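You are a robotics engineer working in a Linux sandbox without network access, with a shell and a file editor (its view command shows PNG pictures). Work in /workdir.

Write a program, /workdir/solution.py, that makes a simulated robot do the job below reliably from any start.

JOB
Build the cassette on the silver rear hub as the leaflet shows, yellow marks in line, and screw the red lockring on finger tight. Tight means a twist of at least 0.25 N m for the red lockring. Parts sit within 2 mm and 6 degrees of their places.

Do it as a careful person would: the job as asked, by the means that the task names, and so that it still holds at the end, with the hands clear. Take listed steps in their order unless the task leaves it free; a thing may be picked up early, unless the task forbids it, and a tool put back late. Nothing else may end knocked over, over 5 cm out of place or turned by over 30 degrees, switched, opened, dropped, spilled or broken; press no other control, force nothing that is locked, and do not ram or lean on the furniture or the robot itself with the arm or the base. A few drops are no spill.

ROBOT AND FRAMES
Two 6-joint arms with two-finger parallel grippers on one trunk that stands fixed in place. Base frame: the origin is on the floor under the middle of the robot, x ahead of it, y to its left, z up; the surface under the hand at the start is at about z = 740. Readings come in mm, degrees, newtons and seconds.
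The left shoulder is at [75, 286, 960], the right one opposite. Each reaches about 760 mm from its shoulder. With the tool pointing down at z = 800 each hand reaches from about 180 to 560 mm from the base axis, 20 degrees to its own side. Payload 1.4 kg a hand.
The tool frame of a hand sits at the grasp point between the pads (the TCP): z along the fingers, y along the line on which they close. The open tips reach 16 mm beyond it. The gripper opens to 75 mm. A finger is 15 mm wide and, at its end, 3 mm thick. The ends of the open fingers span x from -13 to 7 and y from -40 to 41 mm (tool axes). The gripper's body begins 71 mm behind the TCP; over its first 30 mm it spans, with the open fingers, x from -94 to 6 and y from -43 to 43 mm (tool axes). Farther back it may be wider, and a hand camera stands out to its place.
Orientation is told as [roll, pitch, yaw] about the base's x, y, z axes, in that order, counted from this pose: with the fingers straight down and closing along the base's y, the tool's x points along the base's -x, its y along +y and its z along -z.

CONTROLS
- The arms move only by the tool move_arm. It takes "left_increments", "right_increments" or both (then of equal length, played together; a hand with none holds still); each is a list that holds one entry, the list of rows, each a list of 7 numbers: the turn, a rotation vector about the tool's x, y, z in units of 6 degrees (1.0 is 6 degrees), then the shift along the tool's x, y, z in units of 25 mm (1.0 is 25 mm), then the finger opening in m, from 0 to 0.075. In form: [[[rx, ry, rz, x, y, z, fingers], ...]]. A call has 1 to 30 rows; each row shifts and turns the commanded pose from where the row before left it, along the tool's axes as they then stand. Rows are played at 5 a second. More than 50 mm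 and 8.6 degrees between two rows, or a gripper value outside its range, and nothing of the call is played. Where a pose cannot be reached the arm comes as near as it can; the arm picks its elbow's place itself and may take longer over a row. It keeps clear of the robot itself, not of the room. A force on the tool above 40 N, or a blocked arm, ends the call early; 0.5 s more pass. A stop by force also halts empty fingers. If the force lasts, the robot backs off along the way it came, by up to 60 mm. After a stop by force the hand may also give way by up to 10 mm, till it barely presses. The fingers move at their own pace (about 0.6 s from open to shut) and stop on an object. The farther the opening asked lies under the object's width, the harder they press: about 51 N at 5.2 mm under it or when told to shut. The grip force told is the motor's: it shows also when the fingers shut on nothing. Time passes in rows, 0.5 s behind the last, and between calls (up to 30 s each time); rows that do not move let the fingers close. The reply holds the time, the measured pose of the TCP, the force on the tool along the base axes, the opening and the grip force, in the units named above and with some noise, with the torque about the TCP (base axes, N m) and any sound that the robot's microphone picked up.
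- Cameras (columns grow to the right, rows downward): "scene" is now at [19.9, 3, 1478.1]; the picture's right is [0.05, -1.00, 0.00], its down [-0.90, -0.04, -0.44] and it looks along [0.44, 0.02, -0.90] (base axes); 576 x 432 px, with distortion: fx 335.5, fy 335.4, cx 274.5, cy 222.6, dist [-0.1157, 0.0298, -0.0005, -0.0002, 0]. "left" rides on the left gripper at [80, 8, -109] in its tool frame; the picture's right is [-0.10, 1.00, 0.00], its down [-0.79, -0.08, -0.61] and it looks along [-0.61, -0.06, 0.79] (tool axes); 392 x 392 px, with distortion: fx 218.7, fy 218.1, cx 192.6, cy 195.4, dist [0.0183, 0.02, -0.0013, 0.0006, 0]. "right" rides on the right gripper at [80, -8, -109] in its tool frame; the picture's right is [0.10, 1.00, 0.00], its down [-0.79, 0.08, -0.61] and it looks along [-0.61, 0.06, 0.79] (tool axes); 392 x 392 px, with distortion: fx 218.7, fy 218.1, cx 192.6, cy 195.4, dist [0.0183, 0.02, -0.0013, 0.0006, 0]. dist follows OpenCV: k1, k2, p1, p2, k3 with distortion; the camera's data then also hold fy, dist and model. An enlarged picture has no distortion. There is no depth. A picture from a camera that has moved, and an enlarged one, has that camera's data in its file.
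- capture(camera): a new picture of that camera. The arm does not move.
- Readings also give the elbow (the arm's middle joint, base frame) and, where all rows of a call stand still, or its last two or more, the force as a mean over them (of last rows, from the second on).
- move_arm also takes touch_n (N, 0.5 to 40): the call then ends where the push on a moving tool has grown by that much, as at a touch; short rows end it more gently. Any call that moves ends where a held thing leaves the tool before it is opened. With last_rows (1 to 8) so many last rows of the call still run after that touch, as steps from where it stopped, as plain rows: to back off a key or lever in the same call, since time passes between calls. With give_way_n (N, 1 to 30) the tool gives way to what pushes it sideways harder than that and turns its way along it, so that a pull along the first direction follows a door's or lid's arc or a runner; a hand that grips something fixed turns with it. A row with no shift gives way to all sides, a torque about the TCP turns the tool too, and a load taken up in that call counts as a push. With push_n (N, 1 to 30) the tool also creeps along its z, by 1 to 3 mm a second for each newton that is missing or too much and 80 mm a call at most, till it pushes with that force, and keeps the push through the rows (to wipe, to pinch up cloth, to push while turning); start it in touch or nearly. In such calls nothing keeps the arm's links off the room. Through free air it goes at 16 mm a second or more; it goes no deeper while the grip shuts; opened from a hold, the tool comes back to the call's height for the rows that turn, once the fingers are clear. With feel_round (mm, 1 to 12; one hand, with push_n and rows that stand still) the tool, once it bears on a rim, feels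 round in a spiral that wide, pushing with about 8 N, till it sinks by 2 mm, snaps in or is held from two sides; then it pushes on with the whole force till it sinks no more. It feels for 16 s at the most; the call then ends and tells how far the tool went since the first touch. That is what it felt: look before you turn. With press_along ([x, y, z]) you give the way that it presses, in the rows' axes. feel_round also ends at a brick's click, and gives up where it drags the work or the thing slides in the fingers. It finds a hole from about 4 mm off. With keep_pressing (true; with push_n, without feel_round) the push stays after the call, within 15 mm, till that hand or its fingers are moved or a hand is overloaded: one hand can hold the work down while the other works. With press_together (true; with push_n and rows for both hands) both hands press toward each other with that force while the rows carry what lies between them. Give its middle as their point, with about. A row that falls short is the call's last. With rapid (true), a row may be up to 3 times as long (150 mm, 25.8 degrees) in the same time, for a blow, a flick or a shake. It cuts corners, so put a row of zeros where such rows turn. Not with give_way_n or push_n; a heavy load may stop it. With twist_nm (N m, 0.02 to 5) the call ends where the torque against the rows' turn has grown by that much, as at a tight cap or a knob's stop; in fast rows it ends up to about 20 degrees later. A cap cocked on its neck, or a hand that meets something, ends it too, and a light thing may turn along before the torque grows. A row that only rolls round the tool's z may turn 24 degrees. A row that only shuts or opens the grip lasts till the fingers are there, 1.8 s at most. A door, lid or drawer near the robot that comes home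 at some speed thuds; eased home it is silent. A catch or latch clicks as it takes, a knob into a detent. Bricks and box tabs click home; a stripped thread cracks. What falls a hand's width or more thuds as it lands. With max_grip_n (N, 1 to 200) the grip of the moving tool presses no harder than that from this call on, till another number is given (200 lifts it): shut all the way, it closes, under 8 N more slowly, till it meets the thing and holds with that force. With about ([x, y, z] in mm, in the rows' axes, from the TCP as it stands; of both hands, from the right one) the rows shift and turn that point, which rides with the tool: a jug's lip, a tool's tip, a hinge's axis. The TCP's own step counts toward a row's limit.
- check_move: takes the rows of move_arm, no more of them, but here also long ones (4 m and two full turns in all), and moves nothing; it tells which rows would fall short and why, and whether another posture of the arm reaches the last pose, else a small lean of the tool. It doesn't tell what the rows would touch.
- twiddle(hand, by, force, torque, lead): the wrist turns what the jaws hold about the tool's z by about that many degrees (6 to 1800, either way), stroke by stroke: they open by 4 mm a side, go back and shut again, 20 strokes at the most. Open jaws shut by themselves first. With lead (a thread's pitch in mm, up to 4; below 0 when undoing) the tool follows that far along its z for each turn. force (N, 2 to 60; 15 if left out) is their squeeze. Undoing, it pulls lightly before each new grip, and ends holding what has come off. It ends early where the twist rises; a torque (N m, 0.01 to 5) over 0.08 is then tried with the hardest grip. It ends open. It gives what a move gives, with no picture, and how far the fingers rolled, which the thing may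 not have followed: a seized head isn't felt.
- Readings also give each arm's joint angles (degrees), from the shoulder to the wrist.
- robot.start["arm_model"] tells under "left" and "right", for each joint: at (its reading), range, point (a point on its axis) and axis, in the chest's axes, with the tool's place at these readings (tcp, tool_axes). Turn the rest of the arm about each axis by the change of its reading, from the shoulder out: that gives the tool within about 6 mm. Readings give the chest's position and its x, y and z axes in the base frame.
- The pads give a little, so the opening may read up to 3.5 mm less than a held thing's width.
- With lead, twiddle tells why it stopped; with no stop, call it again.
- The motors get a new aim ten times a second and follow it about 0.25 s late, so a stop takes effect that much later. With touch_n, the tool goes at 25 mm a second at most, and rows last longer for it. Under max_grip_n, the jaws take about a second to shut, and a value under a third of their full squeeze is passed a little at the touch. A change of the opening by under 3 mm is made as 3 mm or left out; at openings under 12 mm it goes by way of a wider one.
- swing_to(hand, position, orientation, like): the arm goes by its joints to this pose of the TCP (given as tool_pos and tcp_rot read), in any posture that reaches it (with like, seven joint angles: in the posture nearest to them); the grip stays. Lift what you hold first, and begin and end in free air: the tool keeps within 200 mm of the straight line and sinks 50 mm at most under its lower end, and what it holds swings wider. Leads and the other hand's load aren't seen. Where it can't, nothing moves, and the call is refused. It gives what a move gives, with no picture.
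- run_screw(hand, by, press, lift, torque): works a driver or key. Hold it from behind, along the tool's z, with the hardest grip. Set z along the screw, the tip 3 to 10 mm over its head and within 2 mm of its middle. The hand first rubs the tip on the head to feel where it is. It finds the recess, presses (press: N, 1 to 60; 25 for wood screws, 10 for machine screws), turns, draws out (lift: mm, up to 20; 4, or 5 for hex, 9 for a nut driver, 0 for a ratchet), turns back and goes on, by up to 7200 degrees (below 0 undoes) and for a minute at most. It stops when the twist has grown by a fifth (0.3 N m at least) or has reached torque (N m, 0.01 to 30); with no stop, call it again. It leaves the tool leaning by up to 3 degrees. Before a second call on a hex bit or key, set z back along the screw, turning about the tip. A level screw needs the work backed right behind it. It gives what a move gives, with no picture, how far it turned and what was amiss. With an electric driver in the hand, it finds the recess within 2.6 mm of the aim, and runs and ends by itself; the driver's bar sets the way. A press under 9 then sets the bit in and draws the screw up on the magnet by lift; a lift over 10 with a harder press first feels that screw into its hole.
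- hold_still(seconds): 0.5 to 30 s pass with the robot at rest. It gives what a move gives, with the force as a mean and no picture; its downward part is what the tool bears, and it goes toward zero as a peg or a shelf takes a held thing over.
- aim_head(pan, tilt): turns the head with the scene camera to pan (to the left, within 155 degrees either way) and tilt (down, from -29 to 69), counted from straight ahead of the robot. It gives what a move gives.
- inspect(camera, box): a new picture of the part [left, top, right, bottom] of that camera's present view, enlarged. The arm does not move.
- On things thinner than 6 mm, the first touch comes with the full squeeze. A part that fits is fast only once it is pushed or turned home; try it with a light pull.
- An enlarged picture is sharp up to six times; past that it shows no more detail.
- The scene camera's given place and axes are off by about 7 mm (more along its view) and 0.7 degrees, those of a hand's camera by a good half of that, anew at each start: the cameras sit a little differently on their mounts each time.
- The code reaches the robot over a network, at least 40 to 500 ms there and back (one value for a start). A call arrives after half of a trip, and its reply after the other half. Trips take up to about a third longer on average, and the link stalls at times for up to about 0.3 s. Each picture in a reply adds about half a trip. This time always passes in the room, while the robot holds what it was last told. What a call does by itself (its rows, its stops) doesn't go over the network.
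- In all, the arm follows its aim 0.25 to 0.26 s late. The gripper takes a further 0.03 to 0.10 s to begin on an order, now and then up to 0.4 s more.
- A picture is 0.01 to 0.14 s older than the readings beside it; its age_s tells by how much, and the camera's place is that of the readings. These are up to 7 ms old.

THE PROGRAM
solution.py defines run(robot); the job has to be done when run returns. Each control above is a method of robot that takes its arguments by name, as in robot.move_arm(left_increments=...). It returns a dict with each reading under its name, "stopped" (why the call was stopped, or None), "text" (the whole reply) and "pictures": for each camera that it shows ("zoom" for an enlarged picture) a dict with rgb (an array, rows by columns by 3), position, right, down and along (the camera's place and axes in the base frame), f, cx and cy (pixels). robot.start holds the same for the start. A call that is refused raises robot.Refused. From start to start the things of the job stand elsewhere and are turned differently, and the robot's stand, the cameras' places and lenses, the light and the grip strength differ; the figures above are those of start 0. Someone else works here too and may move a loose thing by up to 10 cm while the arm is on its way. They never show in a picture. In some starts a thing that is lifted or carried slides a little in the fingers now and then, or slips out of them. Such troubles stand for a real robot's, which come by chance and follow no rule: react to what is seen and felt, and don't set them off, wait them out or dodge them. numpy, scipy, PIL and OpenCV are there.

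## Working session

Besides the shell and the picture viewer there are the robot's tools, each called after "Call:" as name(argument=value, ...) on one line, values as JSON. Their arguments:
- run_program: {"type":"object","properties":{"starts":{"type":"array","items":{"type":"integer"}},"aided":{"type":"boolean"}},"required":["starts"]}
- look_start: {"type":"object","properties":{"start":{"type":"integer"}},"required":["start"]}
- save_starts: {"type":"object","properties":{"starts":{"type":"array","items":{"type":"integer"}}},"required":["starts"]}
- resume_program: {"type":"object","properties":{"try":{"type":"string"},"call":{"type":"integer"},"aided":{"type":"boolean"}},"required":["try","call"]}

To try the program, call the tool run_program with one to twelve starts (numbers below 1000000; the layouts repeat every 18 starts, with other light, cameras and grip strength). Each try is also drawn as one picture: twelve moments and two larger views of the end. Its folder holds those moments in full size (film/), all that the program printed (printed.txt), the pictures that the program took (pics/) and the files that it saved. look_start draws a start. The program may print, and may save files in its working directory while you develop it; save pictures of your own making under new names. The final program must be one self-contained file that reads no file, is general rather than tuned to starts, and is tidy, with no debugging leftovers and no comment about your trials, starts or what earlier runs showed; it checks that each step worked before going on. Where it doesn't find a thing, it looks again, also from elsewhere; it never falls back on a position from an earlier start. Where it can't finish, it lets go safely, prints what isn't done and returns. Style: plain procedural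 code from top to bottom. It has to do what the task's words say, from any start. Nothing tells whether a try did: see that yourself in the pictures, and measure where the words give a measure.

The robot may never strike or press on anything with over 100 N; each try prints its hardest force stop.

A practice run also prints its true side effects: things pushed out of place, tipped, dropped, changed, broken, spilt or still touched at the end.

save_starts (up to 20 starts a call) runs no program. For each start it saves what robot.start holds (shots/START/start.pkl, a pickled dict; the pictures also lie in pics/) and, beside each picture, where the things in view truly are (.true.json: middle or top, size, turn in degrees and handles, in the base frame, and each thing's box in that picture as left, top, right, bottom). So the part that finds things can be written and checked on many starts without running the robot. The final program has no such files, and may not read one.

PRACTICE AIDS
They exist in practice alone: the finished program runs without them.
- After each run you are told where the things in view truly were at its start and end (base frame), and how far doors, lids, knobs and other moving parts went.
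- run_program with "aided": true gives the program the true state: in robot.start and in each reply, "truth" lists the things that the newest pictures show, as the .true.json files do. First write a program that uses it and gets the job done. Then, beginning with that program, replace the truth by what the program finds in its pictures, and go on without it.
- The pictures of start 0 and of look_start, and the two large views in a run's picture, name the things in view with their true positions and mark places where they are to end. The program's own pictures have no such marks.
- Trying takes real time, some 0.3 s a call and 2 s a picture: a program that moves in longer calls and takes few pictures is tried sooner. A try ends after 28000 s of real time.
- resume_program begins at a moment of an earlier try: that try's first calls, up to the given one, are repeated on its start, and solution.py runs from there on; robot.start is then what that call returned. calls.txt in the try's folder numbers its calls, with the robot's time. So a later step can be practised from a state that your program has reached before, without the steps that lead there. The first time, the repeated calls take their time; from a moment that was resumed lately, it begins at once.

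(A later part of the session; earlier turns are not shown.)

```bash
cd /workdir; cat dev/src/40_arms* dev/src/50_looking*
```

```text
# ---------------------------------------------------------------- the arms' geometry

JOINT_RANGE = np.array([[-148, 173], [-88, 118], [2, 175], [-88, 88], [2, 178], [-118, 118]], float)
UPPER_ARM, FOREARM, FOREARM_CRANK, WRIST_LINK = 264.0, 252.24, 13.761, 74.0
WRIST_TO_TCP = np.array([166.3, 0.0, -44.0])
WRIST_TO_TOOL = about("y", 90)
FULL_OPENING = 75.0
BODY, ARM, UNLADEN = slice(12, None), slice(42, None), slice(51)
DECK = np.array([[165 - 5000.0, 0.0, 853.0, 5000.0]])
JOINT_FRICTION = np.array([0.35, -0.7, 0.4, 0.5, 0.45, 0.4])


def shoulder_of(side):
    return np.array([60.0, 300.0 * side, 960.0])


def arm_at(side, joints):
    """The tool's pose at these joint angles, and the places of the elbow and the two wrist joints."""
    axes = about("z", -side * joints[0])
    shoulder = shoulder_of(side) + axes @ [20, 0, 0]
    axes = axes @ about("y", joints[1])
    elbow = shoulder + axes @ [0, 0, UPPER_ARM]
    axes = axes @ about("y", joints[2] - 90)
    pitch_joint = elbow + axes @ [245, 0, 60]
    axes = axes @ about("y", joints[3])
    wrist = pitch_joint + axes @ [WRIST_LINK, 0, 0]
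    axes = axes @ about("z", side * (joints[4] - 90)) @ about("x", -side * joints[5])
    return (wrist + axes @ WRIST_TO_TCP, axes @ WRIST_TO_TOOL), (elbow, pitch_joint, wrist)


def pose_at(side, joints):
    return arm_at(side, joints)[0]


def joints_for(side, pose):
    """The joint angles for a pose of the tool; beyond its reach, those of the stretched arm."""
    axes = pose[1] @ WRIST_TO_TOOL.T
    wrist = pose[0] - axes @ WRIST_TO_TCP - shoulder_of(side)
    axes = about("z", -bearing(wrist)) @ axes
    pitch = np.arctan2(-axes[2, 0], axes[0, 0])
    yaw = np.degrees(np.arcsin(np.clip(axes[1, 0], -1, 1)))
    roll = np.degrees(np.arctan2(-axes[1, 2], axes[1, 1]))
    out = norm(wrist[:2]) - 20 - WRIST_LINK * np.cos(pitch)
    rise = wrist[2] + WRIST_LINK * np.sin(pitch)
    bend = np.arccos(np.clip((out ** 2 + rise ** 2 - UPPER_ARM ** 2 - FOREARM ** 2) / (2 * UPPER_ARM * FOREARM), -1, 1))
    lift = np.degrees(np.arctan2(out, rise) - np.arctan2(FOREARM * np.sin(bend), UPPER_ARM + FOREARM * np.cos(bend)))
    elbow = np.degrees(bend) + FOREARM_CRANK
    return np.array([-side * bearing(wrist), lift, elbow, wrap(np.degrees(pitch) - lift - elbow + 90),
                     90 + side * yaw, -side * roll])


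def room_of(joints):
    """How far a posture is from the joints' limits, the stretched arm, a wrist over the shoulder and the robot's deck."""
    lift, forearm, pitch = np.radians(np.cumsum(joints[1:4]) - [0, FOREARM_CRANK, 0])
    out = UPPER_ARM * np.sin(lift) + FOREARM * np.sin(forearm) + WRIST_LINK * np.sin(pitch)
    room = min((joints - JOINT_RANGE[:, 0]).min(), (JOINT_RANGE[:, 1] - joints).min(), (joints[2] - 30) / 1.5, (out - 80) / 3)
    return room if room < 0 else min(room, (gap_to_posts(balls_at(1, joints, 40.0), DECK) - 8) / 1.5)


def leaning(azimuth, lean):
    """Tool axes with the fingers leaning from straight down toward azimuth, closing level."""
    return about("z", azimuth) @ about("y", -lean) @ HAND_DOWN


@cache
def hand_balls(side, opening):
    """Balls (middle and radius, in the tool's frame) that stand for the fingers, the gripper and its camera."""
    balls = [(x, s * (opening / 2 + y), z, y) for s in (1, -1)
             for x, z, y in ((5, 14, 2), (-3, 14, 2), (3, -10, 4), (-22, -10, 4), (-2, -35, 9), (-40, -35, 9))]
    balls += [(x, y, z, 3) for x in (-91, -68, -44, -20, 3) for y in (-40, 0, 40) for z in (-65, -98)]
    balls += [(-44, 0, z, 32) for z in (-120, -160)] + [(86, 9 * side, -118, 22), (35, 0, -115, 22)]
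    return np.array(balls, float)


def balls_at(side, joints, opening):
    (place, axes), (elbow, pitch_joint, wrist) = arm_at(side, joints)
    balls = hand_balls(side, opening)
    links = [elbow + (pitch_joint - elbow) * f for f in (0.25, 0.5, 0.75, 1.0)] + [wrist]
    return np.vstack([np.column_stack([balls[:, :3] @ axes.T + place, balls[:, 3]]),
                      np.column_stack([links, [42, 42, 45, 50, 42]])])


def arm_balls(hand, joints, opening):
    return balls_at(hand.side, joints + hand.offsets, opening) + [*hand.base, 0]


def gap_to_posts(balls, posts):
    """The least gap between balls and upright posts, given as rows of x, y, top and radius."""
    beside = np.linalg.norm(balls[:, None, :2] - posts[:, :2], axis=2) - posts[:, 3]
    above = balls[:, None, 2] - posts[:, 2]
    gap = np.where((beside > 0) & (above > 0), np.hypot(beside, above), np.maximum(beside, above))
    return float((gap - balls[:, 3:]).min())


def gap_between(balls, others):
    return float((np.linalg.norm(balls[:, None, :3] - others[:, :3], axis=2) - balls[:, 3:] - others[:, 3]).min())


def gap_to_sight(balls, eye, target):
    """The least gap between balls and the line of sight from eye to target."""
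    way = unit(target - eye)
    along = ((balls[:, :3] - eye) @ way).clip(0, norm(target - eye))
    return float((np.linalg.norm(balls[:, :3] - eye - along[:, None] * way, axis=1) - balls[:, 3]).min())


# ---------------------------------------------------------------- moving a hand
# True poses are those in the scene camera's frame. A hand keeps the pose it was last told (aim), the pose
# it reads, and how its true pose differs from that just now (shift, twist). From all its sightings it
# learns how far its joints are off their readings (offsets) and its shoulder off its place (base).

SIGHTING_NOISE = np.array([2, 2, 2, 0.6, 0.6, 0.6])
LIKELY_ERRORS = np.array([0.7, 0.8, 1.3, 2.5, 2.5, 2.5, 9, 9, 7])


def new_hand(name):
    return SimpleNamespace(name=name, side=SIDE[name], aim=None, read=None, opening=FULL_OPENING, width=FULL_OPENING,
                           shift=np.zeros(3), twist=np.eye(3), sightings={}, offsets=np.zeros(6), base=np.zeros(3),
                           mount=None, held=None)


def note_readings(bench, reply):
    for hand in bench.hands.values():
        if hand.name + "_tool_pos" in reply:
            axes = Rotation.from_euler("xyz", reply[hand.name + "_tcp_rot"], degrees=True).as_matrix() @ HAND_DOWN
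            hand.read = np.array(reply[hand.name + "_tool_pos"], float), axes
            hand.width = reply[hand.name + "_width"]
            hand.force = np.array(reply.get(hand.name + "_mean force", reply[hand.name + "_wrist_force"]), float)
            hand.torque = np.array(reply[hand.name + "_torque"], float)
    return reply


def true_pose(hand):
    return hand.read[0] + hand.shift, hand.twist @ hand.read[1]


def reading_for(hand, pose):
    return pose[0] - hand.shift, hand.twist.T @ pose[1]


def posture_for(hand, pose):
    """The joint readings at which the hand has this true pose."""
    return joints_for(hand.side, shifted(pose, -hand.base)) - hand.offsets


def pose_of(hand, joints):
    """The hand's true pose at these joint readings."""
    return shifted(pose_at(hand.side, joints + hand.offsets), hand.base)


def set_true_pose(hand, pose):
    hand.shift, hand.twist = pose[0] - hand.read[0], pose[1] @ hand.read[1].T


def learn_true_pose(hand, pose):
    set_true_pose(hand, pose)
    joints = joints_for(hand.side, hand.read)
    slopes = [difference(pose_at(hand.side, joints + step), pose_at(hand.side, joints)) * 100 for step in np.eye(6) / 100]
    equations = np.column_stack([*slopes, np.eye(6, 3), difference(pose, hand.read)]) / SIGHTING_NOISE[:, None]
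    hand.sightings[tuple(joints // 30)] = equations
    rows = np.vstack([*hand.sightings.values(), np.eye(9, 10) / LIKELY_ERRORS[:, None]])
    hand.offsets, hand.base = np.split(np.linalg.lstsq(rows[:, :9], rows[:, 9], rcond=None)[0], [6])


def line(start, end, step=25.0, swing=5.0):
    """Poses along the straight way from start to end, one for each row."""
    count = max(1, int(np.ceil(max(norm(end[0] - start[0]) / step, norm(turn_vector(end[1] @ start[1].T)) / swing))))
    return [between(start, end, share) for share in np.arange(1, count + 1) / count]


def play(bench, hand, aims, opening=None, rest=0, **limits):
    """Lead the hand through these aims, one in each row, with one opening or one for each of them.
    Tells whether the twist limit ended the move; any other early stop is trouble."""
    openings = np.broadcast_to(hand.opening if opening is None else opening, max(len(aims), 1))
    steps = [(aim, width) for start, end, width in zip([hand.aim] + aims, aims, openings)
             for aim in line(start, end, 48, 8.4)]
    steps += [(aims[-1] if aims else hand.aim, openings[-1])] * rest
    for first in range(0, len(steps), 30):
        rows = []
        for aim, hand.opening in steps[first:first + 30]:
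            shift, rotation = relative(hand.aim, aim)
            rows.append([float(v) for v in (*turn_vector(rotation) / 6, *shift / 25, hand.opening / 1000)])
            hand.aim = aim
        reply = note_readings(bench, bench.robot.move_arm(**{hand.name + "_increments": [rows]}, **limits))
        if reply["stopped"] or "out of reach" in reply["text"]:
            hand.aim = hand.read
            if "torque grew" in str(reply["stopped"]):
                return True
            raise Trouble(f"the {hand.name} arm was {reply['stopped'] or 'short of its aim'}")
    return False


def glide(bench, hand, pose):
    """Move the hand straight to a true pose nearby."""
    play(bench, hand, line(hand.aim, reading_for(hand, pose), 10), rest=1)


def trembling(hand, aims, strengths):
    """The same aims with a tremble of the joints on them, about as large as friction lets them trail."""
    return [pose_at(hand.side, joints_for(hand.side, aim) + JOINT_FRICTION * strength * (-1) ** row)
            for row, (aim, strength) in enumerate(zip(aims, np.broadcast_to(strengths, len(aims))))]


def settle(bench, hand, pose, trust=0.5):
    """Move to a true pose and shake the joints' friction out there. The reading then tells where the aim lies."""
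    way = line(hand.aim, reading_for(hand, pose), 8, 3)
    aims = trembling(hand, way + way[-1:] * 13, np.r_[np.full(len(way) - 1, 1.8), np.linspace(1.8, 0.5, 14)])
    play(bench, hand, aims + way[-1:])
    note("settled", difference(hand.read, hand.aim))
    hand.aim = between(hand.aim, hand.read, trust)
# ---------------------------------------------------------------- looking

TABLE_HEIGHT = 740.0
PLAN_HEIGHT = TABLE_HEIGHT + 31
WORK_AREA = (190, 690), (-560, 560)
SURE_SHARE = 0.42
FOUND_SHARE = 0.53
GOOD_SHARE = 0.68
CLEAR_MARK = 0.5


def new_bench(robot):
    bench = SimpleNamespace(robot=robot, hands={name: new_hand(name) for name in SIDE}, lenses={}, hub=None, stack=[],
                            grasp=None, loose=None, parts=[], posts=[], floor=TABLE_HEIGHT + 12)
    note_readings(bench, robot.start)
    for camera, picture in robot.start["pictures"].items():
        bench.lenses[camera] = make_view(picture, camera_pose(picture))
    for hand in bench.hands.values():
        hand.aim = hand.read
        hand.mount = hand.given_mount = relative(hand.read, bench.lenses[hand.name]["pose"])
    return bench


def eye_of(bench, camera):
    if camera == "scene":
        return bench.lenses["scene"]["pose"]
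    return compose(true_pose(bench.hands[camera]), bench.hands[camera].mount)


def hidden_by_hands(bench, eye):
    left, right = (hidden_by_hand(true_pose(hand), hand.width, eye) for hand in bench.hands.values())
    return lambda points: left(points) | right(points)


def look(bench, camera, centre, radius):
    """An enlarged view of the ball round centre."""
    lens = {**bench.lenses[camera], "pose": eye_of(bench, camera)}
    size = np.array(lens["image"].shape[1::-1], float)
    across = np.vstack([lens["pose"][1].T[:2], -lens["pose"][1].T[:2]])
    pixels = project(lens, centre + radius * across)
    half = size * np.clip((np.ptp(pixels, axis=0) / size).max() / 2, 1 / 12, 0.49)
    middle = np.clip(pixels.mean(0), half, size - half)
    box = [float(v) for v in (*(middle - half), *(middle + half))]
    picture = bench.robot.inspect(camera=camera, box=box)["pictures"]["zoom"]
    if camera != "scene":
        hand = bench.hands[camera]
        hand.read = compose(camera_pose(picture), inverse(hand.given_mount))
    view = make_view(picture, eye_of(bench, camera))
    return {**view, "hidden": hidden_by_hands(bench, view["pose"][0])}


def aim_head(bench, pan, tilt):
    note_readings(bench, bench.robot.aim_head(pan=pan, tilt=tilt))
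    picture = bench.robot.capture(camera="scene")["pictures"]["scene"]
    bench.lenses["scene"] = make_view(picture, camera_pose(picture))


def calibrate_camera(bench, hand):
    """Find from the open fingers how the hand's camera really sits."""
    hand.mount = hand.given_mount
    views = []
    for y in (-38, 38):
        view = look(bench, hand.name, compose(true_pose(hand), (np.array([3.0, y, 4.0]), np.eye(3)))[0], 22)
        views.append({**view, "pose": hand.given_mount, "hidden": None})
    guesses = [(depth * unit(hand.given_mount[0]), np.eye(3)) for depth in range(-12, 13, 2)]
    fits = [locate(views, finger_outline, guess, [5, 5, 5, 0.4, 0.4, 0.4], 10) for guess in guesses]
    tool, share = max(fits, key=lambda fit: fit[1])
    note("cal", share, tool[0], turn_vector(tool[1]))
    if share > 0.5:
        hand.mount = relative(tool, hand.given_mount)


def leeway(span):
    """Slack, span, depth and tilt for locating a thing that may be this far from where a hand is thought to be."""
    return [span] * 3 + [1.2 + span / 6] * 3, span, span / 2, span / 4


def take_bearings(hand, seen, known, span):
    """A thing of known pose was seen at another through this hand's camera: correct the hand's true pose."""
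    away = difference(seen, known)
    if norm(away[:3]) > 2 * span + 6 or norm(away[3:]) > span / 3 + 5:
        raise Trouble(f"the {hand.name} hand's camera and the scene camera disagree")
    learn_true_pose(hand, compose(known, relative(seen, true_pose(hand))))


def plan_view(bench):
    """The work area from straight above at the parts' height, one pixel to the millimetre (rows along x)."""
    xs, ys = (np.arange(*span) for span in WORK_AREA)
    points = np.stack(np.broadcast_arrays(xs[:, None], ys, PLAN_HEIGHT), -1).astype(float)
    plan, nearest = np.zeros(points.shape, np.float32), np.full(points.shape[:2], np.inf)
    for x in np.linspace(*WORK_AREA[0], 5)[1::2]:
        for y in np.linspace(*WORK_AREA[1], 9)[1::2]:
            view = look(bench, "scene", np.array([x, y, PLAN_HEIGHT]), 135)
            pixels = project(view, points)
            distance = np.hypot(points[..., 0] - x, points[..., 1] - y)
            better = in_picture(view, pixels, 1) & (distance < nearest)
            plan[better], nearest[better] = sample(view["image"], pixels)[better], distance[better]
    return plan


def at_height(bench, spot, height):
    """Where a thing that shows at this spot of the plan view is, if it lies at that height."""
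    eye = eye_of(bench, "scene")[0]
    return eye + (np.r_[spot, PLAN_HEIGHT] - eye) * (height - eye[2]) / (PLAN_HEIGHT - eye[2])


def peaks_of(score, count, apart):
    """The highest places of a score over the plan view, as (x, y)."""
    score, found = score.copy(), []
    for _ in range(count):
        row, column = np.unravel_index(score.argmax(), score.shape)
        found.append(np.array([row + WORK_AREA[0][0], column + WORK_AREA[1][0]], float))
        score[max(row - apart, 0):row + apart, max(column - apart, 0):column + apart] = -np.inf
    return found


def disc_grid(radius):
    x, y = np.mgrid[-radius:radius + 1, -radius:radius + 1]
    return np.hypot(x, y), np.arctan2(y, x)


def correlate(image, kernel):
    return fftconvolve(image, kernel[::-1, ::-1], "same")


def teeth_score(plan, teeth):
    """How well a circle of that many teeth is centred on each place of the plan view."""
    radius, angle = disc_grid(int(radius_of(teeth)) + 2)
    band = (np.abs(radius - pitch_radius(teeth) + 1) < 2.5) * 1.0
    band /= band.sum()
    channels = np.moveaxis(np.log(plan + 10), 2, 0)
    kernel = band * np.exp(1j * teeth * angle)
    wave = sum(np.abs(correlate(c, kernel - band * kernel.sum())) ** 2 for c in channels)
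    spread = sum(correlate(c * c, band) - correlate(c, band) ** 2 for c in channels)
    return wave / (spread + 0.003)


def ring_score(image, inner, outer):
    """How well a bright ring with these radii is centred on each place of the image."""
    image = cv2.GaussianBlur(image, (0, 0), 0.8)
    slope = cv2.Sobel(image, -1, 0, 1) + 1j * cv2.Sobel(image, -1, 1, 0)
    slope /= np.abs(slope) + 0.15
    radius, angle = disc_grid(int(outer) + 3)
    bands = [np.exp(-0.5 * (radius - r) ** 2) for r in (inner, outer)]
    rising, falling = (correlate(slope, band / band.sum() * np.exp(-1j * angle)).real for band in bands)
    return rising - falling


def redness(image):
    return np.log((image[..., 0] + 10) / (image[..., 1] + 10))


def mark_turn(views, teeth, pose):
    """The turn that faces the sprocket's pose to its mark, and how much yellower it is there than where the pose
    faces now. The mark is a triangle, yellower and brighter than the metal on both sides of it. Glare can wash it
    out, but not the dark lettering that the larger sprockets have opposite it."""
    radii = (18.7, 19.6) if teeth == 11 else (20.5, 22.3, 24.0)
    mark = np.array([[(x, y + side * (x / 2 - 6), 0) for x in radii for y in (-0.6, 0, 0.6)] for side in (0, 1, -1)])
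    lettering = np.array([[(x, y + side * 7.5, 0) for x in (-20.6, -21.4, -22.2) for y in np.linspace(-2.8, 2.8, 9)]
                          for side in (0, 1, -1)])
    turns = np.arange(teeth) * 360 / teeth
    yellow = bright = dark = 0
    for view in views:
        red, green, blue = np.moveaxis(colours(view, pose, np.array([mark @ about("z", t).T for t in turns])), -1, 0)
        bright += np.median(np.sqrt(green + 10), axis=2)
        yellow += np.median(np.sqrt(green + 10) * (green - blue) / (red + green + blue + 30), axis=2)
        grey = np.sqrt(colours(view, pose, np.array([lettering @ about("z", t).T for t in turns]))[..., 1] + 10).mean(2)
        dark += np.clip(grey[:, 1:].min(1) - grey[:, 0], 0, 0.6) * (teeth >= 15)
    score = yellow + 0.2 * bright
    best = (score[:, 0] - score[:, 1:].max(1) + dark).argmax()
    return turns[best], yellow[best, 0] - yellow[0, 0]


def fit_part(views, kind, guess, slack, span, depth=0.0, tilt=0.0, clear_mark=None):
    """Find a part near its guessed pose. With clear_mark a sprocket may be turned any way,
    and its pose goes over to another tooth if the mark is at least that clear there."""
    outline, any_turn = part_outline(kind), kind in SPROCKETS and clear_mark is not None
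    pose, share = locate(views, outline, guess, slack, span, depth, tilt, 180 / kind if any_turn else 0)
    if any_turn:
        angle, clear = mark_turn(views, kind, pose)
        note("mark", wrap(angle), clear)
        if angle and clear > clear_mark:
            pose, share = refine(views, outline, (pose[0], pose[1] @ about("z", angle)), slack, (2.5, 1.5, 1.5))
    return pose, share


def fit_lying_part(bench, kind, place, depth, tilt):
    """Fit a part that lies near place in the scene camera, level or else tipped by up to tilt; gives its pose
    and the share matched. A sprocket seen before keeps its turn unless its mark clearly shows another."""
    view = look(bench, "scene", place, radius_of(kind) + 21)
    turns = [heading(part.pose[1]) for part in bench.parts if part.kind == kind]
    guess, clear_mark = (place, about("z", turns[0] if turns else 0)), CLEAR_MARK if turns else -np.inf
    pose, share = fit_part([view], kind, guess, [20, 20, depth, 1, 1, 30], 13, depth, 0, clear_mark)
    if tilt and share < GOOD_SHARE:
        tipped = fit_part([view], kind, guess, [20, 20, depth, tilt, tilt, 30], 13, depth, tilt, clear_mark)
        if tipped[1] > share + 0.12:
            return tipped
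    return (pose[0], about("z", heading(pose[1]))), share


def find_parts(bench, plan, kinds, tilt):
    """Look for these parts at the likeliest places of the plan view; gives those that were found."""
    found = []
    for kind in [kind for kind in (*SPROCKETS, "lockring", "spacer") if kind in kinds]:
        if kind in SPROCKETS:
            score = teeth_score(plan, kind)
        elif kind == "spacer":
            score = ring_score(-np.log(plan.mean(2) + 10), 16.8, 21.8)
        else:
            score = ring_score(redness(plan), 11.0, 20.5)
        sprockets = [part.pose[0][2] for part in found if part.kind in SPROCKETS]
        level, depth = (np.median(sprockets), 5) if len(sprockets) > 2 else (PLAN_HEIGHT, 15)
        wanted, fits = kinds.count(kind), []
        for spot in peaks_of(score, wanted + 8, 25):
            good = [pose for pose, share in fits if share > GOOD_SHARE]
            taken = any(norm(place[:2] - spot) < 35 for place, _ in good + [part.pose for part in found])
            on_hub = norm(at_height(bench, spot, bench.hub[0][2] - 30)[:2] - bench.hub[0][:2]) < 65
            if len(good) < wanted and not taken and not on_hub:
                fits.append(fit_lying_part(bench, kind, at_height(bench, spot, level), depth, tilt))
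        for pose, share in sorted(fits, key=lambda fit: -fit[1])[:wanted]:
            note("found", kind, pose[0], heading(pose[1]), tilt_of(pose[1]), share)
            if share > FOUND_SHARE:
                found.append(SimpleNamespace(kind=kind, pose=pose))
    return found


def find_hub(bench, plan):
    """The hub's pose, sought over the reddest broad patches of the plan view (its stand), or None."""
    outline = hub_outline(bench.stack)
    height, depth = (bench.hub[0][2], 1) if bench.hub else (TABLE_HEIGHT + 140, 20)
    red = (redness(plan) > np.log((plan[..., 1] + 10) / (plan[..., 2] + 10)) + 0.25).astype(np.float32)
    for spot in peaks_of(cv2.blur(red, (121, 121)), 3, 80):
        place = np.r_[spot + [10, 0], height]
        view = look(bench, "scene", place - 20 * UP, 75)
        pose, share = locate([view], outline, (place, about("z", 180)), [40, 40, depth, 1, 1, 20], 35, 0.75 * depth, 0, 30)
        if share > FOUND_SHARE:
            return pose
    return None
```

```bash
cd /workdir; cat dev/src/60_travel* dev/src/70_grasps* dev/src/80_picking*
```

```text
# ---------------------------------------------------------------- ways through free air

SAFE_GAP = 18.0
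ARMS_APART = 78.0
LEAFLET_STEPS = ((105, 50), (135, 120), (170, 260))


def obstacles(bench, except_for=None):
    """Upright posts (x, y, top, radius) for the board, the parts and their pedestals, the hub and the leaflet."""
    posts = [(0, 0, bench.floor, 5000), *DECK, *bench.posts]
    posts += [(*part.pose[0][:2], part.pose[0][2] + 2, radius_of(part.kind)) for part in bench.parts
              if part is not except_for]
    if bench.hub is None:
        return np.array(posts + [(0, 0, TABLE_HEIGHT + 170, 5000)], float)
    x, y, top = bench.hub[0]
    posts += [(x, y, top + AXLE_HEIGHT, 18), (x, y, top - FREEHUB_LENGTH, 45), (x, y, bench.floor + 15, 85)]
    posts += [(x, y, top + level, radius_of(kind)) for kind, level in stack_levels(bench.stack)]
    posts += [(x + behind + 5000, y, bench.floor + height, 5000) for behind, height in LEAFLET_STEPS]
    return np.array(posts, float)


def balls_of(hand, joints):
    """Balls for the arm and for what it holds."""
    balls = arm_balls(hand, joints, hand.opening)
    if hand.held is None:
        return balls
    place, axes = compose(pose_of(hand, joints), hand.held.grip)
    rim = np.vstack([polar(radius_of(hand.held.kind) * f, np.arange(0, 360, 30), -3) for f in (0.4, 0.7, 1.0)])
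    return np.vstack([balls, np.column_stack([rim @ axes.T + place, np.full(len(rim), 4.0)])])


def straight_way(side, postures):
    """Postures that lead the tool in straight lines through these ones."""
    poses = [pose_at(side, joints) for joints in postures]
    between_them = [pose for a, b in zip(poses, poses[1:]) for pose in line(a, b, 20, 6)]
    return np.array(postures[:1] + [joints_for(side, pose) for pose in between_them])


def paced(side, postures):
    """One posture for each row along the way through these ones, eased at both ends."""
    fine = np.vstack([postures[0]] + [np.linspace(a, b, 2 + int(np.abs(b - a).max() / 10))[1:]
                                      for a, b in zip(postures, postures[1:])])
    places = np.array([pose_at(side, joints)[0] for joints in fine])
    steps = np.maximum(np.abs(np.diff(fine, axis=0)).max(1) / 5, np.linalg.norm(np.diff(places, axis=0), axis=1) / 25)
    length = np.r_[0, np.cumsum(steps)]
    shares = np.linspace(0, 1, 3 + int(length[-1]))[1:]
    marks = length[-1] * (shares - 0.06 * np.sin(2 * np.pi * shares))
    return np.column_stack([np.interp(marks, length, angles) for angles in fine.T])


def raised(side, joints, lift):
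    return joints_for(side, shifted(pose_at(side, joints), max(lift, 0) * UP))


def plain_ways(side, start, end):
    """Ways from one posture to another, straight or over a higher stop, shortest first."""
    low, high = (pose_at(side, joints)[0][2] for joints in (start, end))
    stops = [[]] + [[raised(side, (start + end) / 2, lift)] for lift in (40, 80, 130)]
    for height in TABLE_HEIGHT + np.array([130, 175, 220]):
        up, down = raised(side, start, height - low), raised(side, end, height - high)
        stops += [[up], [down], [up, down]]
    ways = [[start] + way + [end] for way in stops]
    return sorted([paced(side, straight_way(side, way)) for way in ways] + [paced(side, way) for way in ways], key=len)


def roundabout_ways(side, start, end):
    """More and more roundabout ways from one posture to another."""
    random = np.random.default_rng(0)
    for spread in np.linspace(15, 70, 10):
        ways = [[start, raised(side, start, random.uniform(0, 120)), (start + end) / 2 + random.uniform(-spread, spread, 6),
                 raised(side, end, random.uniform(0, 60)), end] for _ in range(30)]
        yield from sorted((paced(side, way) for way in ways), key=len)


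def free_way(bench, hand, start, end):
    """Postures, one for each row, that keep the arm clear of the things and of the other arm.
    Where an end of the way is close to something, the gap has to grow from there, the faster the better."""
    other = bench.hands[OTHER[hand.name]]
    posts, others = obstacles(bench), balls_of(other, joints_for(other.side, other.read))

    def gaps(joints):
        balls = balls_of(hand, joints)
        return np.array([min(gap_to_posts(balls, posts), gap_between(balls, others)),
                         gap_between(balls[UNLADEN], others[UNLADEN]) - ARMS_APART + SAFE_GAP])

    near_start, near_end = gaps(start) - 3, gaps(end) - 3
    least_room = min(2.0, room_of(start) - 0.5, room_of(end) - 0.5)
    plain = plain_ways(hand.side, start, end)
    for growth, ways in ((3.5, plain), (2.0, plain), (1.5, roundabout_ways(hand.side, start, end)), (0.3, plain)):
        for way in ways:
            grown = growth * np.arange(len(way))[:, None]
            needed = np.minimum(SAFE_GAP, np.minimum(near_start + grown, near_end + grown[::-1]))
            if all(room_of(joints) > least_room and (gaps(joints) > least).all() for joints, least in zip(way, needed)):
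                return way
    raise Trouble(f"there is no free way for the {hand.name} arm")


def travel(bench, hand, pose, opening=None):
    """Take the hand to a true pose through free air. The fingers open wider only once it is there."""
    opening = hand.opening if opening is None else opening
    hand.opening = min(hand.opening, opening)
    way = [pose_at(hand.side, joints) for joints in free_way(bench, hand, joints_for(hand.side, hand.aim), posture_for(hand, pose))]
    try:
        play(bench, hand, way + way[-1:] * 2, [hand.opening] * len(way) + [opening] * 2)
    finally:
        set_true_pose(hand, pose_of(hand, joints_for(hand.side, hand.read)))


def park(bench, hand):
    pose = np.array([270.0, 520.0 * hand.side, 990.0]), leaning(35 * hand.side, 10)
    if norm(true_pose(hand)[0] - pose[0]) > 40:
        travel(bench, hand, pose, hand.opening if hand.held else FULL_OPENING)
        settle(bench, hand, pose, trust=0.9)
# ---------------------------------------------------------------- choosing a grasp
# Parts that fit between the fingers are taken by the rim. The wider sprockets are pinched by
# their faces where they overhang the pedestal: the hand comes in pitched, to clear the board.

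TIP_DEPTH = {"spacer": 2.5, "lockring": -1.0, 11: 2.5, 13: 3.3, 15: 4.5, 17: 5.0}
FINGER_CORNER = np.array([7.0, 0.0, 16.0])
PINCH_OPENING = 22.0


def is_pinched(kind):
    return 2 * radius_of(kind) > FULL_OPENING


def rim_grasp(kind, azimuth, lean):
    """The tool's pose in the part's frame. The low corner of the leaning fingers reaches past the rim's
    lower edge by the tip depth, and the rim meets them in the middle of their breadth."""
    height, slope = max(TIP_DEPTH[kind] + rim_height_of(kind) / 2, 3.0), np.tan(np.radians(max(lean, 1)))
    corner = polar(height * slope - min(height * (slope + 1 / slope) / 2, 5.5), azimuth, -rim_height_of(kind) - TIP_DEPTH[kind])
    axes = leaning(azimuth, lean)
    return corner - axes @ FINGER_CORNER, axes


def pinch_depth(kind):
    return min(18.0, radius_of(kind) - 26)


def pinch_grasp(kind, azimuth, roll, skew, pitch):
    """The tool's pose in the part's frame, pitched about the middle of the pinch."""
    axes = leaning(azimuth, 90 - pitch) @ about("z", roll)
    middle = polar(pinch_depth(kind) / 2 - radius_of(kind), azimuth + skew, -0.9)
    return middle - axes @ [0, 0, 16 - pinch_depth(kind) / 2], axes


def opening_for(kind, take):
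    """How wide the fingers come to the part: the upper one of a pitched hand has to clear its top face."""
    if not is_pinched(kind):
        return min(FULL_OPENING, 2 * radius_of(kind) + 16)
    return max(PINCH_OPENING, (7.8 - pinch_depth(kind) * take[1][2, 2]) / norm(take[1][:2, 2]))


def grasps_of(kind):
    """Ways to take and to hold the part: the tool's poses in its frame, how it is tipped on the hub
    to give the wrist room, and the way out in the hub's frame once it is let go."""
    if not is_pinched(kind):
        for azimuth, lean in product(range(0, 360, 10), range(0, 46, 5)):
            hold = rim_grasp(kind, azimuth, lean)
            yield SimpleNamespace(hold=hold, takes=[(hold, 0.3 * lean)], tip=np.eye(3), way_out=45 * UP)
        return
    for azimuth, roll, skew, tip in product(range(0, 360, 5), (90, -90), (0, -25, 25, -45, 45), (0, 2, 4)):
        takes = ((pinch_grasp(kind, azimuth, roll, skew, pitch), 0.4 * (pitch - 22) + 0.1 * abs(skew) + tip)
                 for pitch in range(22, 53, 6))
        yield SimpleNamespace(hold=pinch_grasp(kind, azimuth, roll, skew, 0), takes=takes,
                              tip=turn(polar(tip, azimuth + 90)), way_out=polar(-34, azimuth + skew / 2))


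def backward_of(pose):
    """The level direction in which a leaning or pitched hand draws back."""
    along = pose[1][:, 2] - (pose[1][:, 0] if abs(pose[1][2, 1]) < 0.3 else 0)
    return -unit(along * [1, 1, 0])


def way_in(kind, pose):
    """Where the hand waits to look at the part, and its last stop before the pose for taking it."""
    back = backward_of(pose)
    if is_pinched(kind):
        return shifted(pose, 22 * UP + 32 * back), shifted(pose, 3 * UP + (pinch_depth(kind) + 6) * back)
    return shifted(pose, 35 * UP), shifted(pose, 12 * UP)


def release_height(bench, kind):
    """How low the part's underside is brought on the hub: the fingers have to stay clear of the stack."""
    if is_pinched(kind):
        return stack_top(bench.stack) + 7
    return stack_top(bench.stack) + (3.5 if kind == "spacer" else max(1.0, TIP_DEPTH[kind] - 2.5))


def postures_for(hand, poses):
    """The joint angles for all these poses and the least room that they leave, or None."""
    postures, least = [], np.inf
    for pose in poses:
        postures.append(posture_for(hand, pose))
        least = min(least, room_of(postures[-1]))
        if least < 3:
            return None
    return postures, least


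def share_in_sight(hand, kind, joints, place, eye):
    """How much of a part that is held at place is not hidden from the eye by the arm that holds it."""
    width = 2.0 if is_pinched(kind) else 2 * radius_of(kind)
    rim = place + polar(radius_of(kind) - 2, np.arange(0, 360, 20))
    by_arm = gap_to_sight(arm_balls(hand, joints, FULL_OPENING)[ARM], eye, place)
    return (1 - hidden_by_hand(pose_of(hand, joints), width, eye)(rim).mean()) * np.clip(0.5 + by_arm / 30, 0, 1)


def best_grasp(bench, hand, part, failed):
    """This hand's grasp that leaves the most room at the part and at the hub and is unlike a failed one, or None."""
    posts, eye = obstacles(bench, part), eye_of(bench, "scene")[0]
    opening = PINCH_OPENING if is_pinched(part.kind) else FULL_OPENING
    best = None
    for grasp in grasps_of(part.kind):
        at_hub = compose((bench.hub[0], bench.hub[1] @ grasp.tip), grasp.hold)
        lowest = shifted(at_hub, release_height(bench, part.kind) * UP)
        placing = postures_for(hand, [at_hub, shifted(at_hub, 35 * UP), lowest, shifted(lowest, bench.hub[1] @ grasp.way_out)])
        for take, cost in grasp.takes if placing else []:
            at_part = compose(part.pose, take)
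            taking = postures_for(hand, [at_part, *way_in(part.kind, at_part), shifted(at_part, 60 * UP)])
            if not taking:
                continue
            postures = placing[0] + taking[0]
            gap = min(gap_to_posts(arm_balls(hand, joints, opening)[BODY], posts) for joints in postures[2:7])
            sight = share_in_sight(hand, part.kind, postures[0], bench.hub[0], eye)
            room = min(placing[1], taking[1])
            again = failed is not None and norm(difference(take, failed.take)[3:]) < 9
            score = 14 * np.log(min(room, 16)) + 2 * min(gap, 6) + 10 * sight - cost - 10 * again
            if gap > 1 and (best is None or score > best.score):
                best = SimpleNamespace(hand=hand, take=take, hold=grasp.hold, tip=grasp.tip, way_out=grasp.way_out,
                                       postures=postures, score=score)
                best.info = np.array([room, gap, sight])  # note
    return best


def plan_grasp(bench, part, failed=None):
    """A grasp for the hand on the part's side of the hub, or else for the other one."""
    for hand in sorted(bench.hands.values(), key=lambda hand: hand.side * (bench.hub[0][1] - part.pose[0][1])):
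        grasp = best_grasp(bench, hand, part, failed)
        if grasp:
            return grasp
    raise Trouble(f"neither hand can bring the {name_of(part.kind)} to the hub")


def watch_poses(hand, target):
    """Poses from which the hand's camera sees the target from the side, clear of its own fingers."""
    for azimuth, elevation, distance, roll in product(range(50, 131, 20), (30, 42, 54), (230, 290, 360), range(0, 360, 30)):
        back = polar(np.cos(np.radians(elevation)), azimuth * hand.side, np.sin(np.radians(elevation)))
        right = unit(np.cross(UP, back))
        axes = np.column_stack([right, np.cross(-back, right), -back]) @ about("z", roll) @ about("x", -18)
        yield compose((target + distance * back, axes), inverse(hand.mount)), 0.12 * abs(azimuth - 85) + 0.03 * distance


def go_and_watch(bench, hand, postures):
    """Take this hand to where it sees the hub while the other one goes through these postures."""
    posts, eye, hub = obstacles(bench), eye_of(bench, "scene")[0], bench.hub[0]
    workers = [arm_balls(bench.hands[OTHER[hand.name]], joints, FULL_OPENING) for joints in postures]
    choices = []
    for pose, cost in watch_poses(hand, hub):
        joints = posture_for(hand, pose)
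        room = room_of(joints)
        if room > 8:
            balls = arm_balls(hand, joints, FULL_OPENING)
            gap = min(gap_to_posts(balls, posts), gap_between(balls, np.vstack(workers)) - ARMS_APART + 25)
            sight = min(gap_to_sight(workers[0][BODY], compose(pose, hand.mount)[0], hub),
                        gap_to_sight(balls, eye, hub) - 30)
            there = norm(difference(pose, true_pose(hand))) < 30
            score = 0.5 * min(room, 16) + 0.3 * min(gap, 50) + 0.4 * min(sight, 40) - cost + 3 * there
            if gap > 25:
                choices.append((score, pose, there))
    if not choices:
        raise Trouble(f"the {hand.name} hand finds no place to watch the hub from")
    _, pose, there = max(choices, key=lambda choice: choice[0])
    if not there:
        travel(bench, hand, pose, FULL_OPENING)
# ---------------------------------------------------------------- picking a part up

EMPTY_WIDTH = 0.25


def sight_part(bench, hand, part, span):
    """Look at a lying part with the hand's camera and correct the hand's true pose by it.
    A turn that is too large to be the hand's error is the part's own."""
    view = look(bench, hand.name, part.pose[0], radius_of(part.kind) + span + 4)
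    seen, share = fit_part([view], part.kind, part.pose, *leeway(span))
    if span > 10 or share < GOOD_SHARE:
        seen, share = fit_part([view], part.kind, part.pose, *leeway(span), CLEAR_MARK)
    note("sight", view, [(part_outline(part.kind), seen)], share, difference(seen, part.pose))
    if share < SURE_SHARE:
        raise Trouble(f"the {name_of(part.kind)} is not where it was")
    spin = heading(relative(part.pose, seen)[1])
    if abs(spin) > 1 + span / 4:
        part.pose = part.pose[0], part.pose[1] @ about("z", spin)
    take_bearings(hand, seen, part.pose, span)


def close_in(bench, hand, part, target, tolerance):
    """Settle at a pose beside the part, and correct it till the hand's camera agrees."""
    for attempt in range(14):
        settle(bench, hand, target)
        sight_part(bench, hand, part, 4)
        note("close_in", difference(target, true_pose(hand)))
        if (np.abs(target[0] - true_pose(hand)[0]) < np.multiply(tolerance, 1 + attempt / 20)).all():
            return
    raise Trouble(f"the {hand.name} hand doesn't come to rest at the {name_of(part.kind)}")


def take_by_rim(bench, hand, part, target):
    """Shut the fingers on the part's rim, coming in level if it barely fits between them. Gives its pose in the hand."""
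    if hand.opening - 2 * radius_of(part.kind) < 8:
        beside = shifted(target, 18 * backward_of(target))
        close_in(bench, hand, part, shifted(beside, 12 * UP), 3.0)
        close_in(bench, hand, part, beside, 1.2)
    else:
        close_in(bench, hand, part, way_in(part.kind, target)[1], 3.0)
    close_in(bench, hand, part, target, [1.5, 1.5, 0.7])
    place, axes = relative(true_pose(hand), part.pose)
    play(bench, hand, [], 0.0, rest=5, max_grip_n=200)
    return place * [1, 0, 1], axes


def pinching(part, target, opening):
    """The hand's poses and openings that tip a sprocket up to the fingers' pitch and shut on it before it slides."""
    back, pitch = backward_of(target), np.degrees(np.arcsin(-target[1][:, 2] @ part.pose[1][:, 2]))
    lever = target[0] + target[1][:, 2] * (16 - pinch_depth(part.kind) / 2) - (part.pose[0] - 20 * back - 2 * UP)
    angles = np.linspace(0, pitch, int(pitch / 4) + 1)
    poses = [shifted(target, turn(np.cross(back, UP) * angle) @ lever - lever + 2 * UP) for angle in angles]
    return poses, np.interp(angles, [0, 15, 19], [opening, 10, 0])


def take_by_faces(bench, hand, part, target):
    close_in(bench, hand, part, way_in(part.kind, target)[1], 2.0)
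    close_in(bench, hand, part, shifted(target, 2 * UP), 1.5)
    poses, openings = pinching(part, target, hand.opening)
    play(bench, hand, [reading_for(hand, pose) for pose in poses], openings, rest=4, max_grip_n=200)


def is_gripping(hand, kind):
    """Whether the shut fingers stand as far apart as this part holds them."""
    return EMPTY_WIDTH < hand.width < 3 if is_pinched(kind) else abs(hand.width + 2.3 - 2 * radius_of(kind)) < 3


def back_off(bench, hand, part, target):
    """Open the fingers and draw them away from a part on its pedestal, by the way they came."""
    opening = opening_for(part.kind, relative(part.pose, target))
    if is_pinched(part.kind) and hand.opening == 0:
        poses, openings = pinching(part, target, opening)
        play(bench, hand, [reading_for(hand, pose) for pose in poses[::-1]], openings[::-1])
    play(bench, hand, [], opening, rest=3)
    for pose in way_in(part.kind, target)[::-1]:
        if norm(pose[0] - target[0]) > norm(true_pose(hand)[0] - target[0]):
            glide(bench, hand, pose)


def pick(bench, part, grasp):
    """Take the part off its pedestal and lift it."""
    hand, target, grip = grasp.hand, compose(part.pose, grasp.take), inverse(grasp.hold)
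    try:
        settle(bench, hand, way_in(part.kind, target)[0], trust=0.8)
        sight_part(bench, hand, part, 6)
        if is_pinched(part.kind):
            take_by_faces(bench, hand, part, target)
        else:
            grip = take_by_rim(bench, hand, part, target)
        note("gripped", hand.width)
        if not is_gripping(hand, part.kind):
            raise Trouble(f"the fingers missed the {name_of(part.kind)}")
    except Trouble:
        back_off(bench, hand, part, target)
        raise
    hand.held = SimpleNamespace(kind=part.kind, grip=grip, grasp=grasp, yaw=0.0, home=part.pose, bearings=(hand.shift, hand.twist))
    bench.parts = [other for other in bench.parts if other is not part]
    bench.posts.append((*part.pose[0][:2], bench.floor + 25, 21.5))
    play(bench, hand, [shifted(hand.aim, lift * UP) for lift in (3, 7, 12, 20, 30, 40)], rest=1)
    note("picked", hand.width, hand.force)
    if not is_gripping(hand, part.kind):
        raise Trouble(f"the {name_of(part.kind)} slipped out of the fingers")


def askew_of(held):
    """How far the part is turned in the fingers, against the grasp that was planned."""
    return heading(held.grasp.hold[1] @ held.grip[1])


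def put_back(bench, hand):
    """Set the held part down on its pedestal."""
    held = hand.held
    part = SimpleNamespace(kind=held.kind, pose=(held.home[0], held.home[1] @ about("z", askew_of(held))))
    if is_pinched(held.kind):
        target = compose(held.home, held.grasp.take)
        lifted = pinching(part, target, 0)[0][-1]
    else:
        lifted = target = compose(part.pose, inverse(held.grip))
    travel(bench, hand, shifted(lifted, 40 * UP))
    hand.shift, hand.twist = held.bearings
    for _ in range(6):
        settle(bench, hand, shifted(lifted, 7 * UP))
        if norm((true_pose(hand)[0] - lifted[0])[:2]) < 0.8:
            break
    settle(bench, hand, lifted)
    hand.held = None
    bench.parts.append(part)
    back_off(bench, hand, part, target)
```

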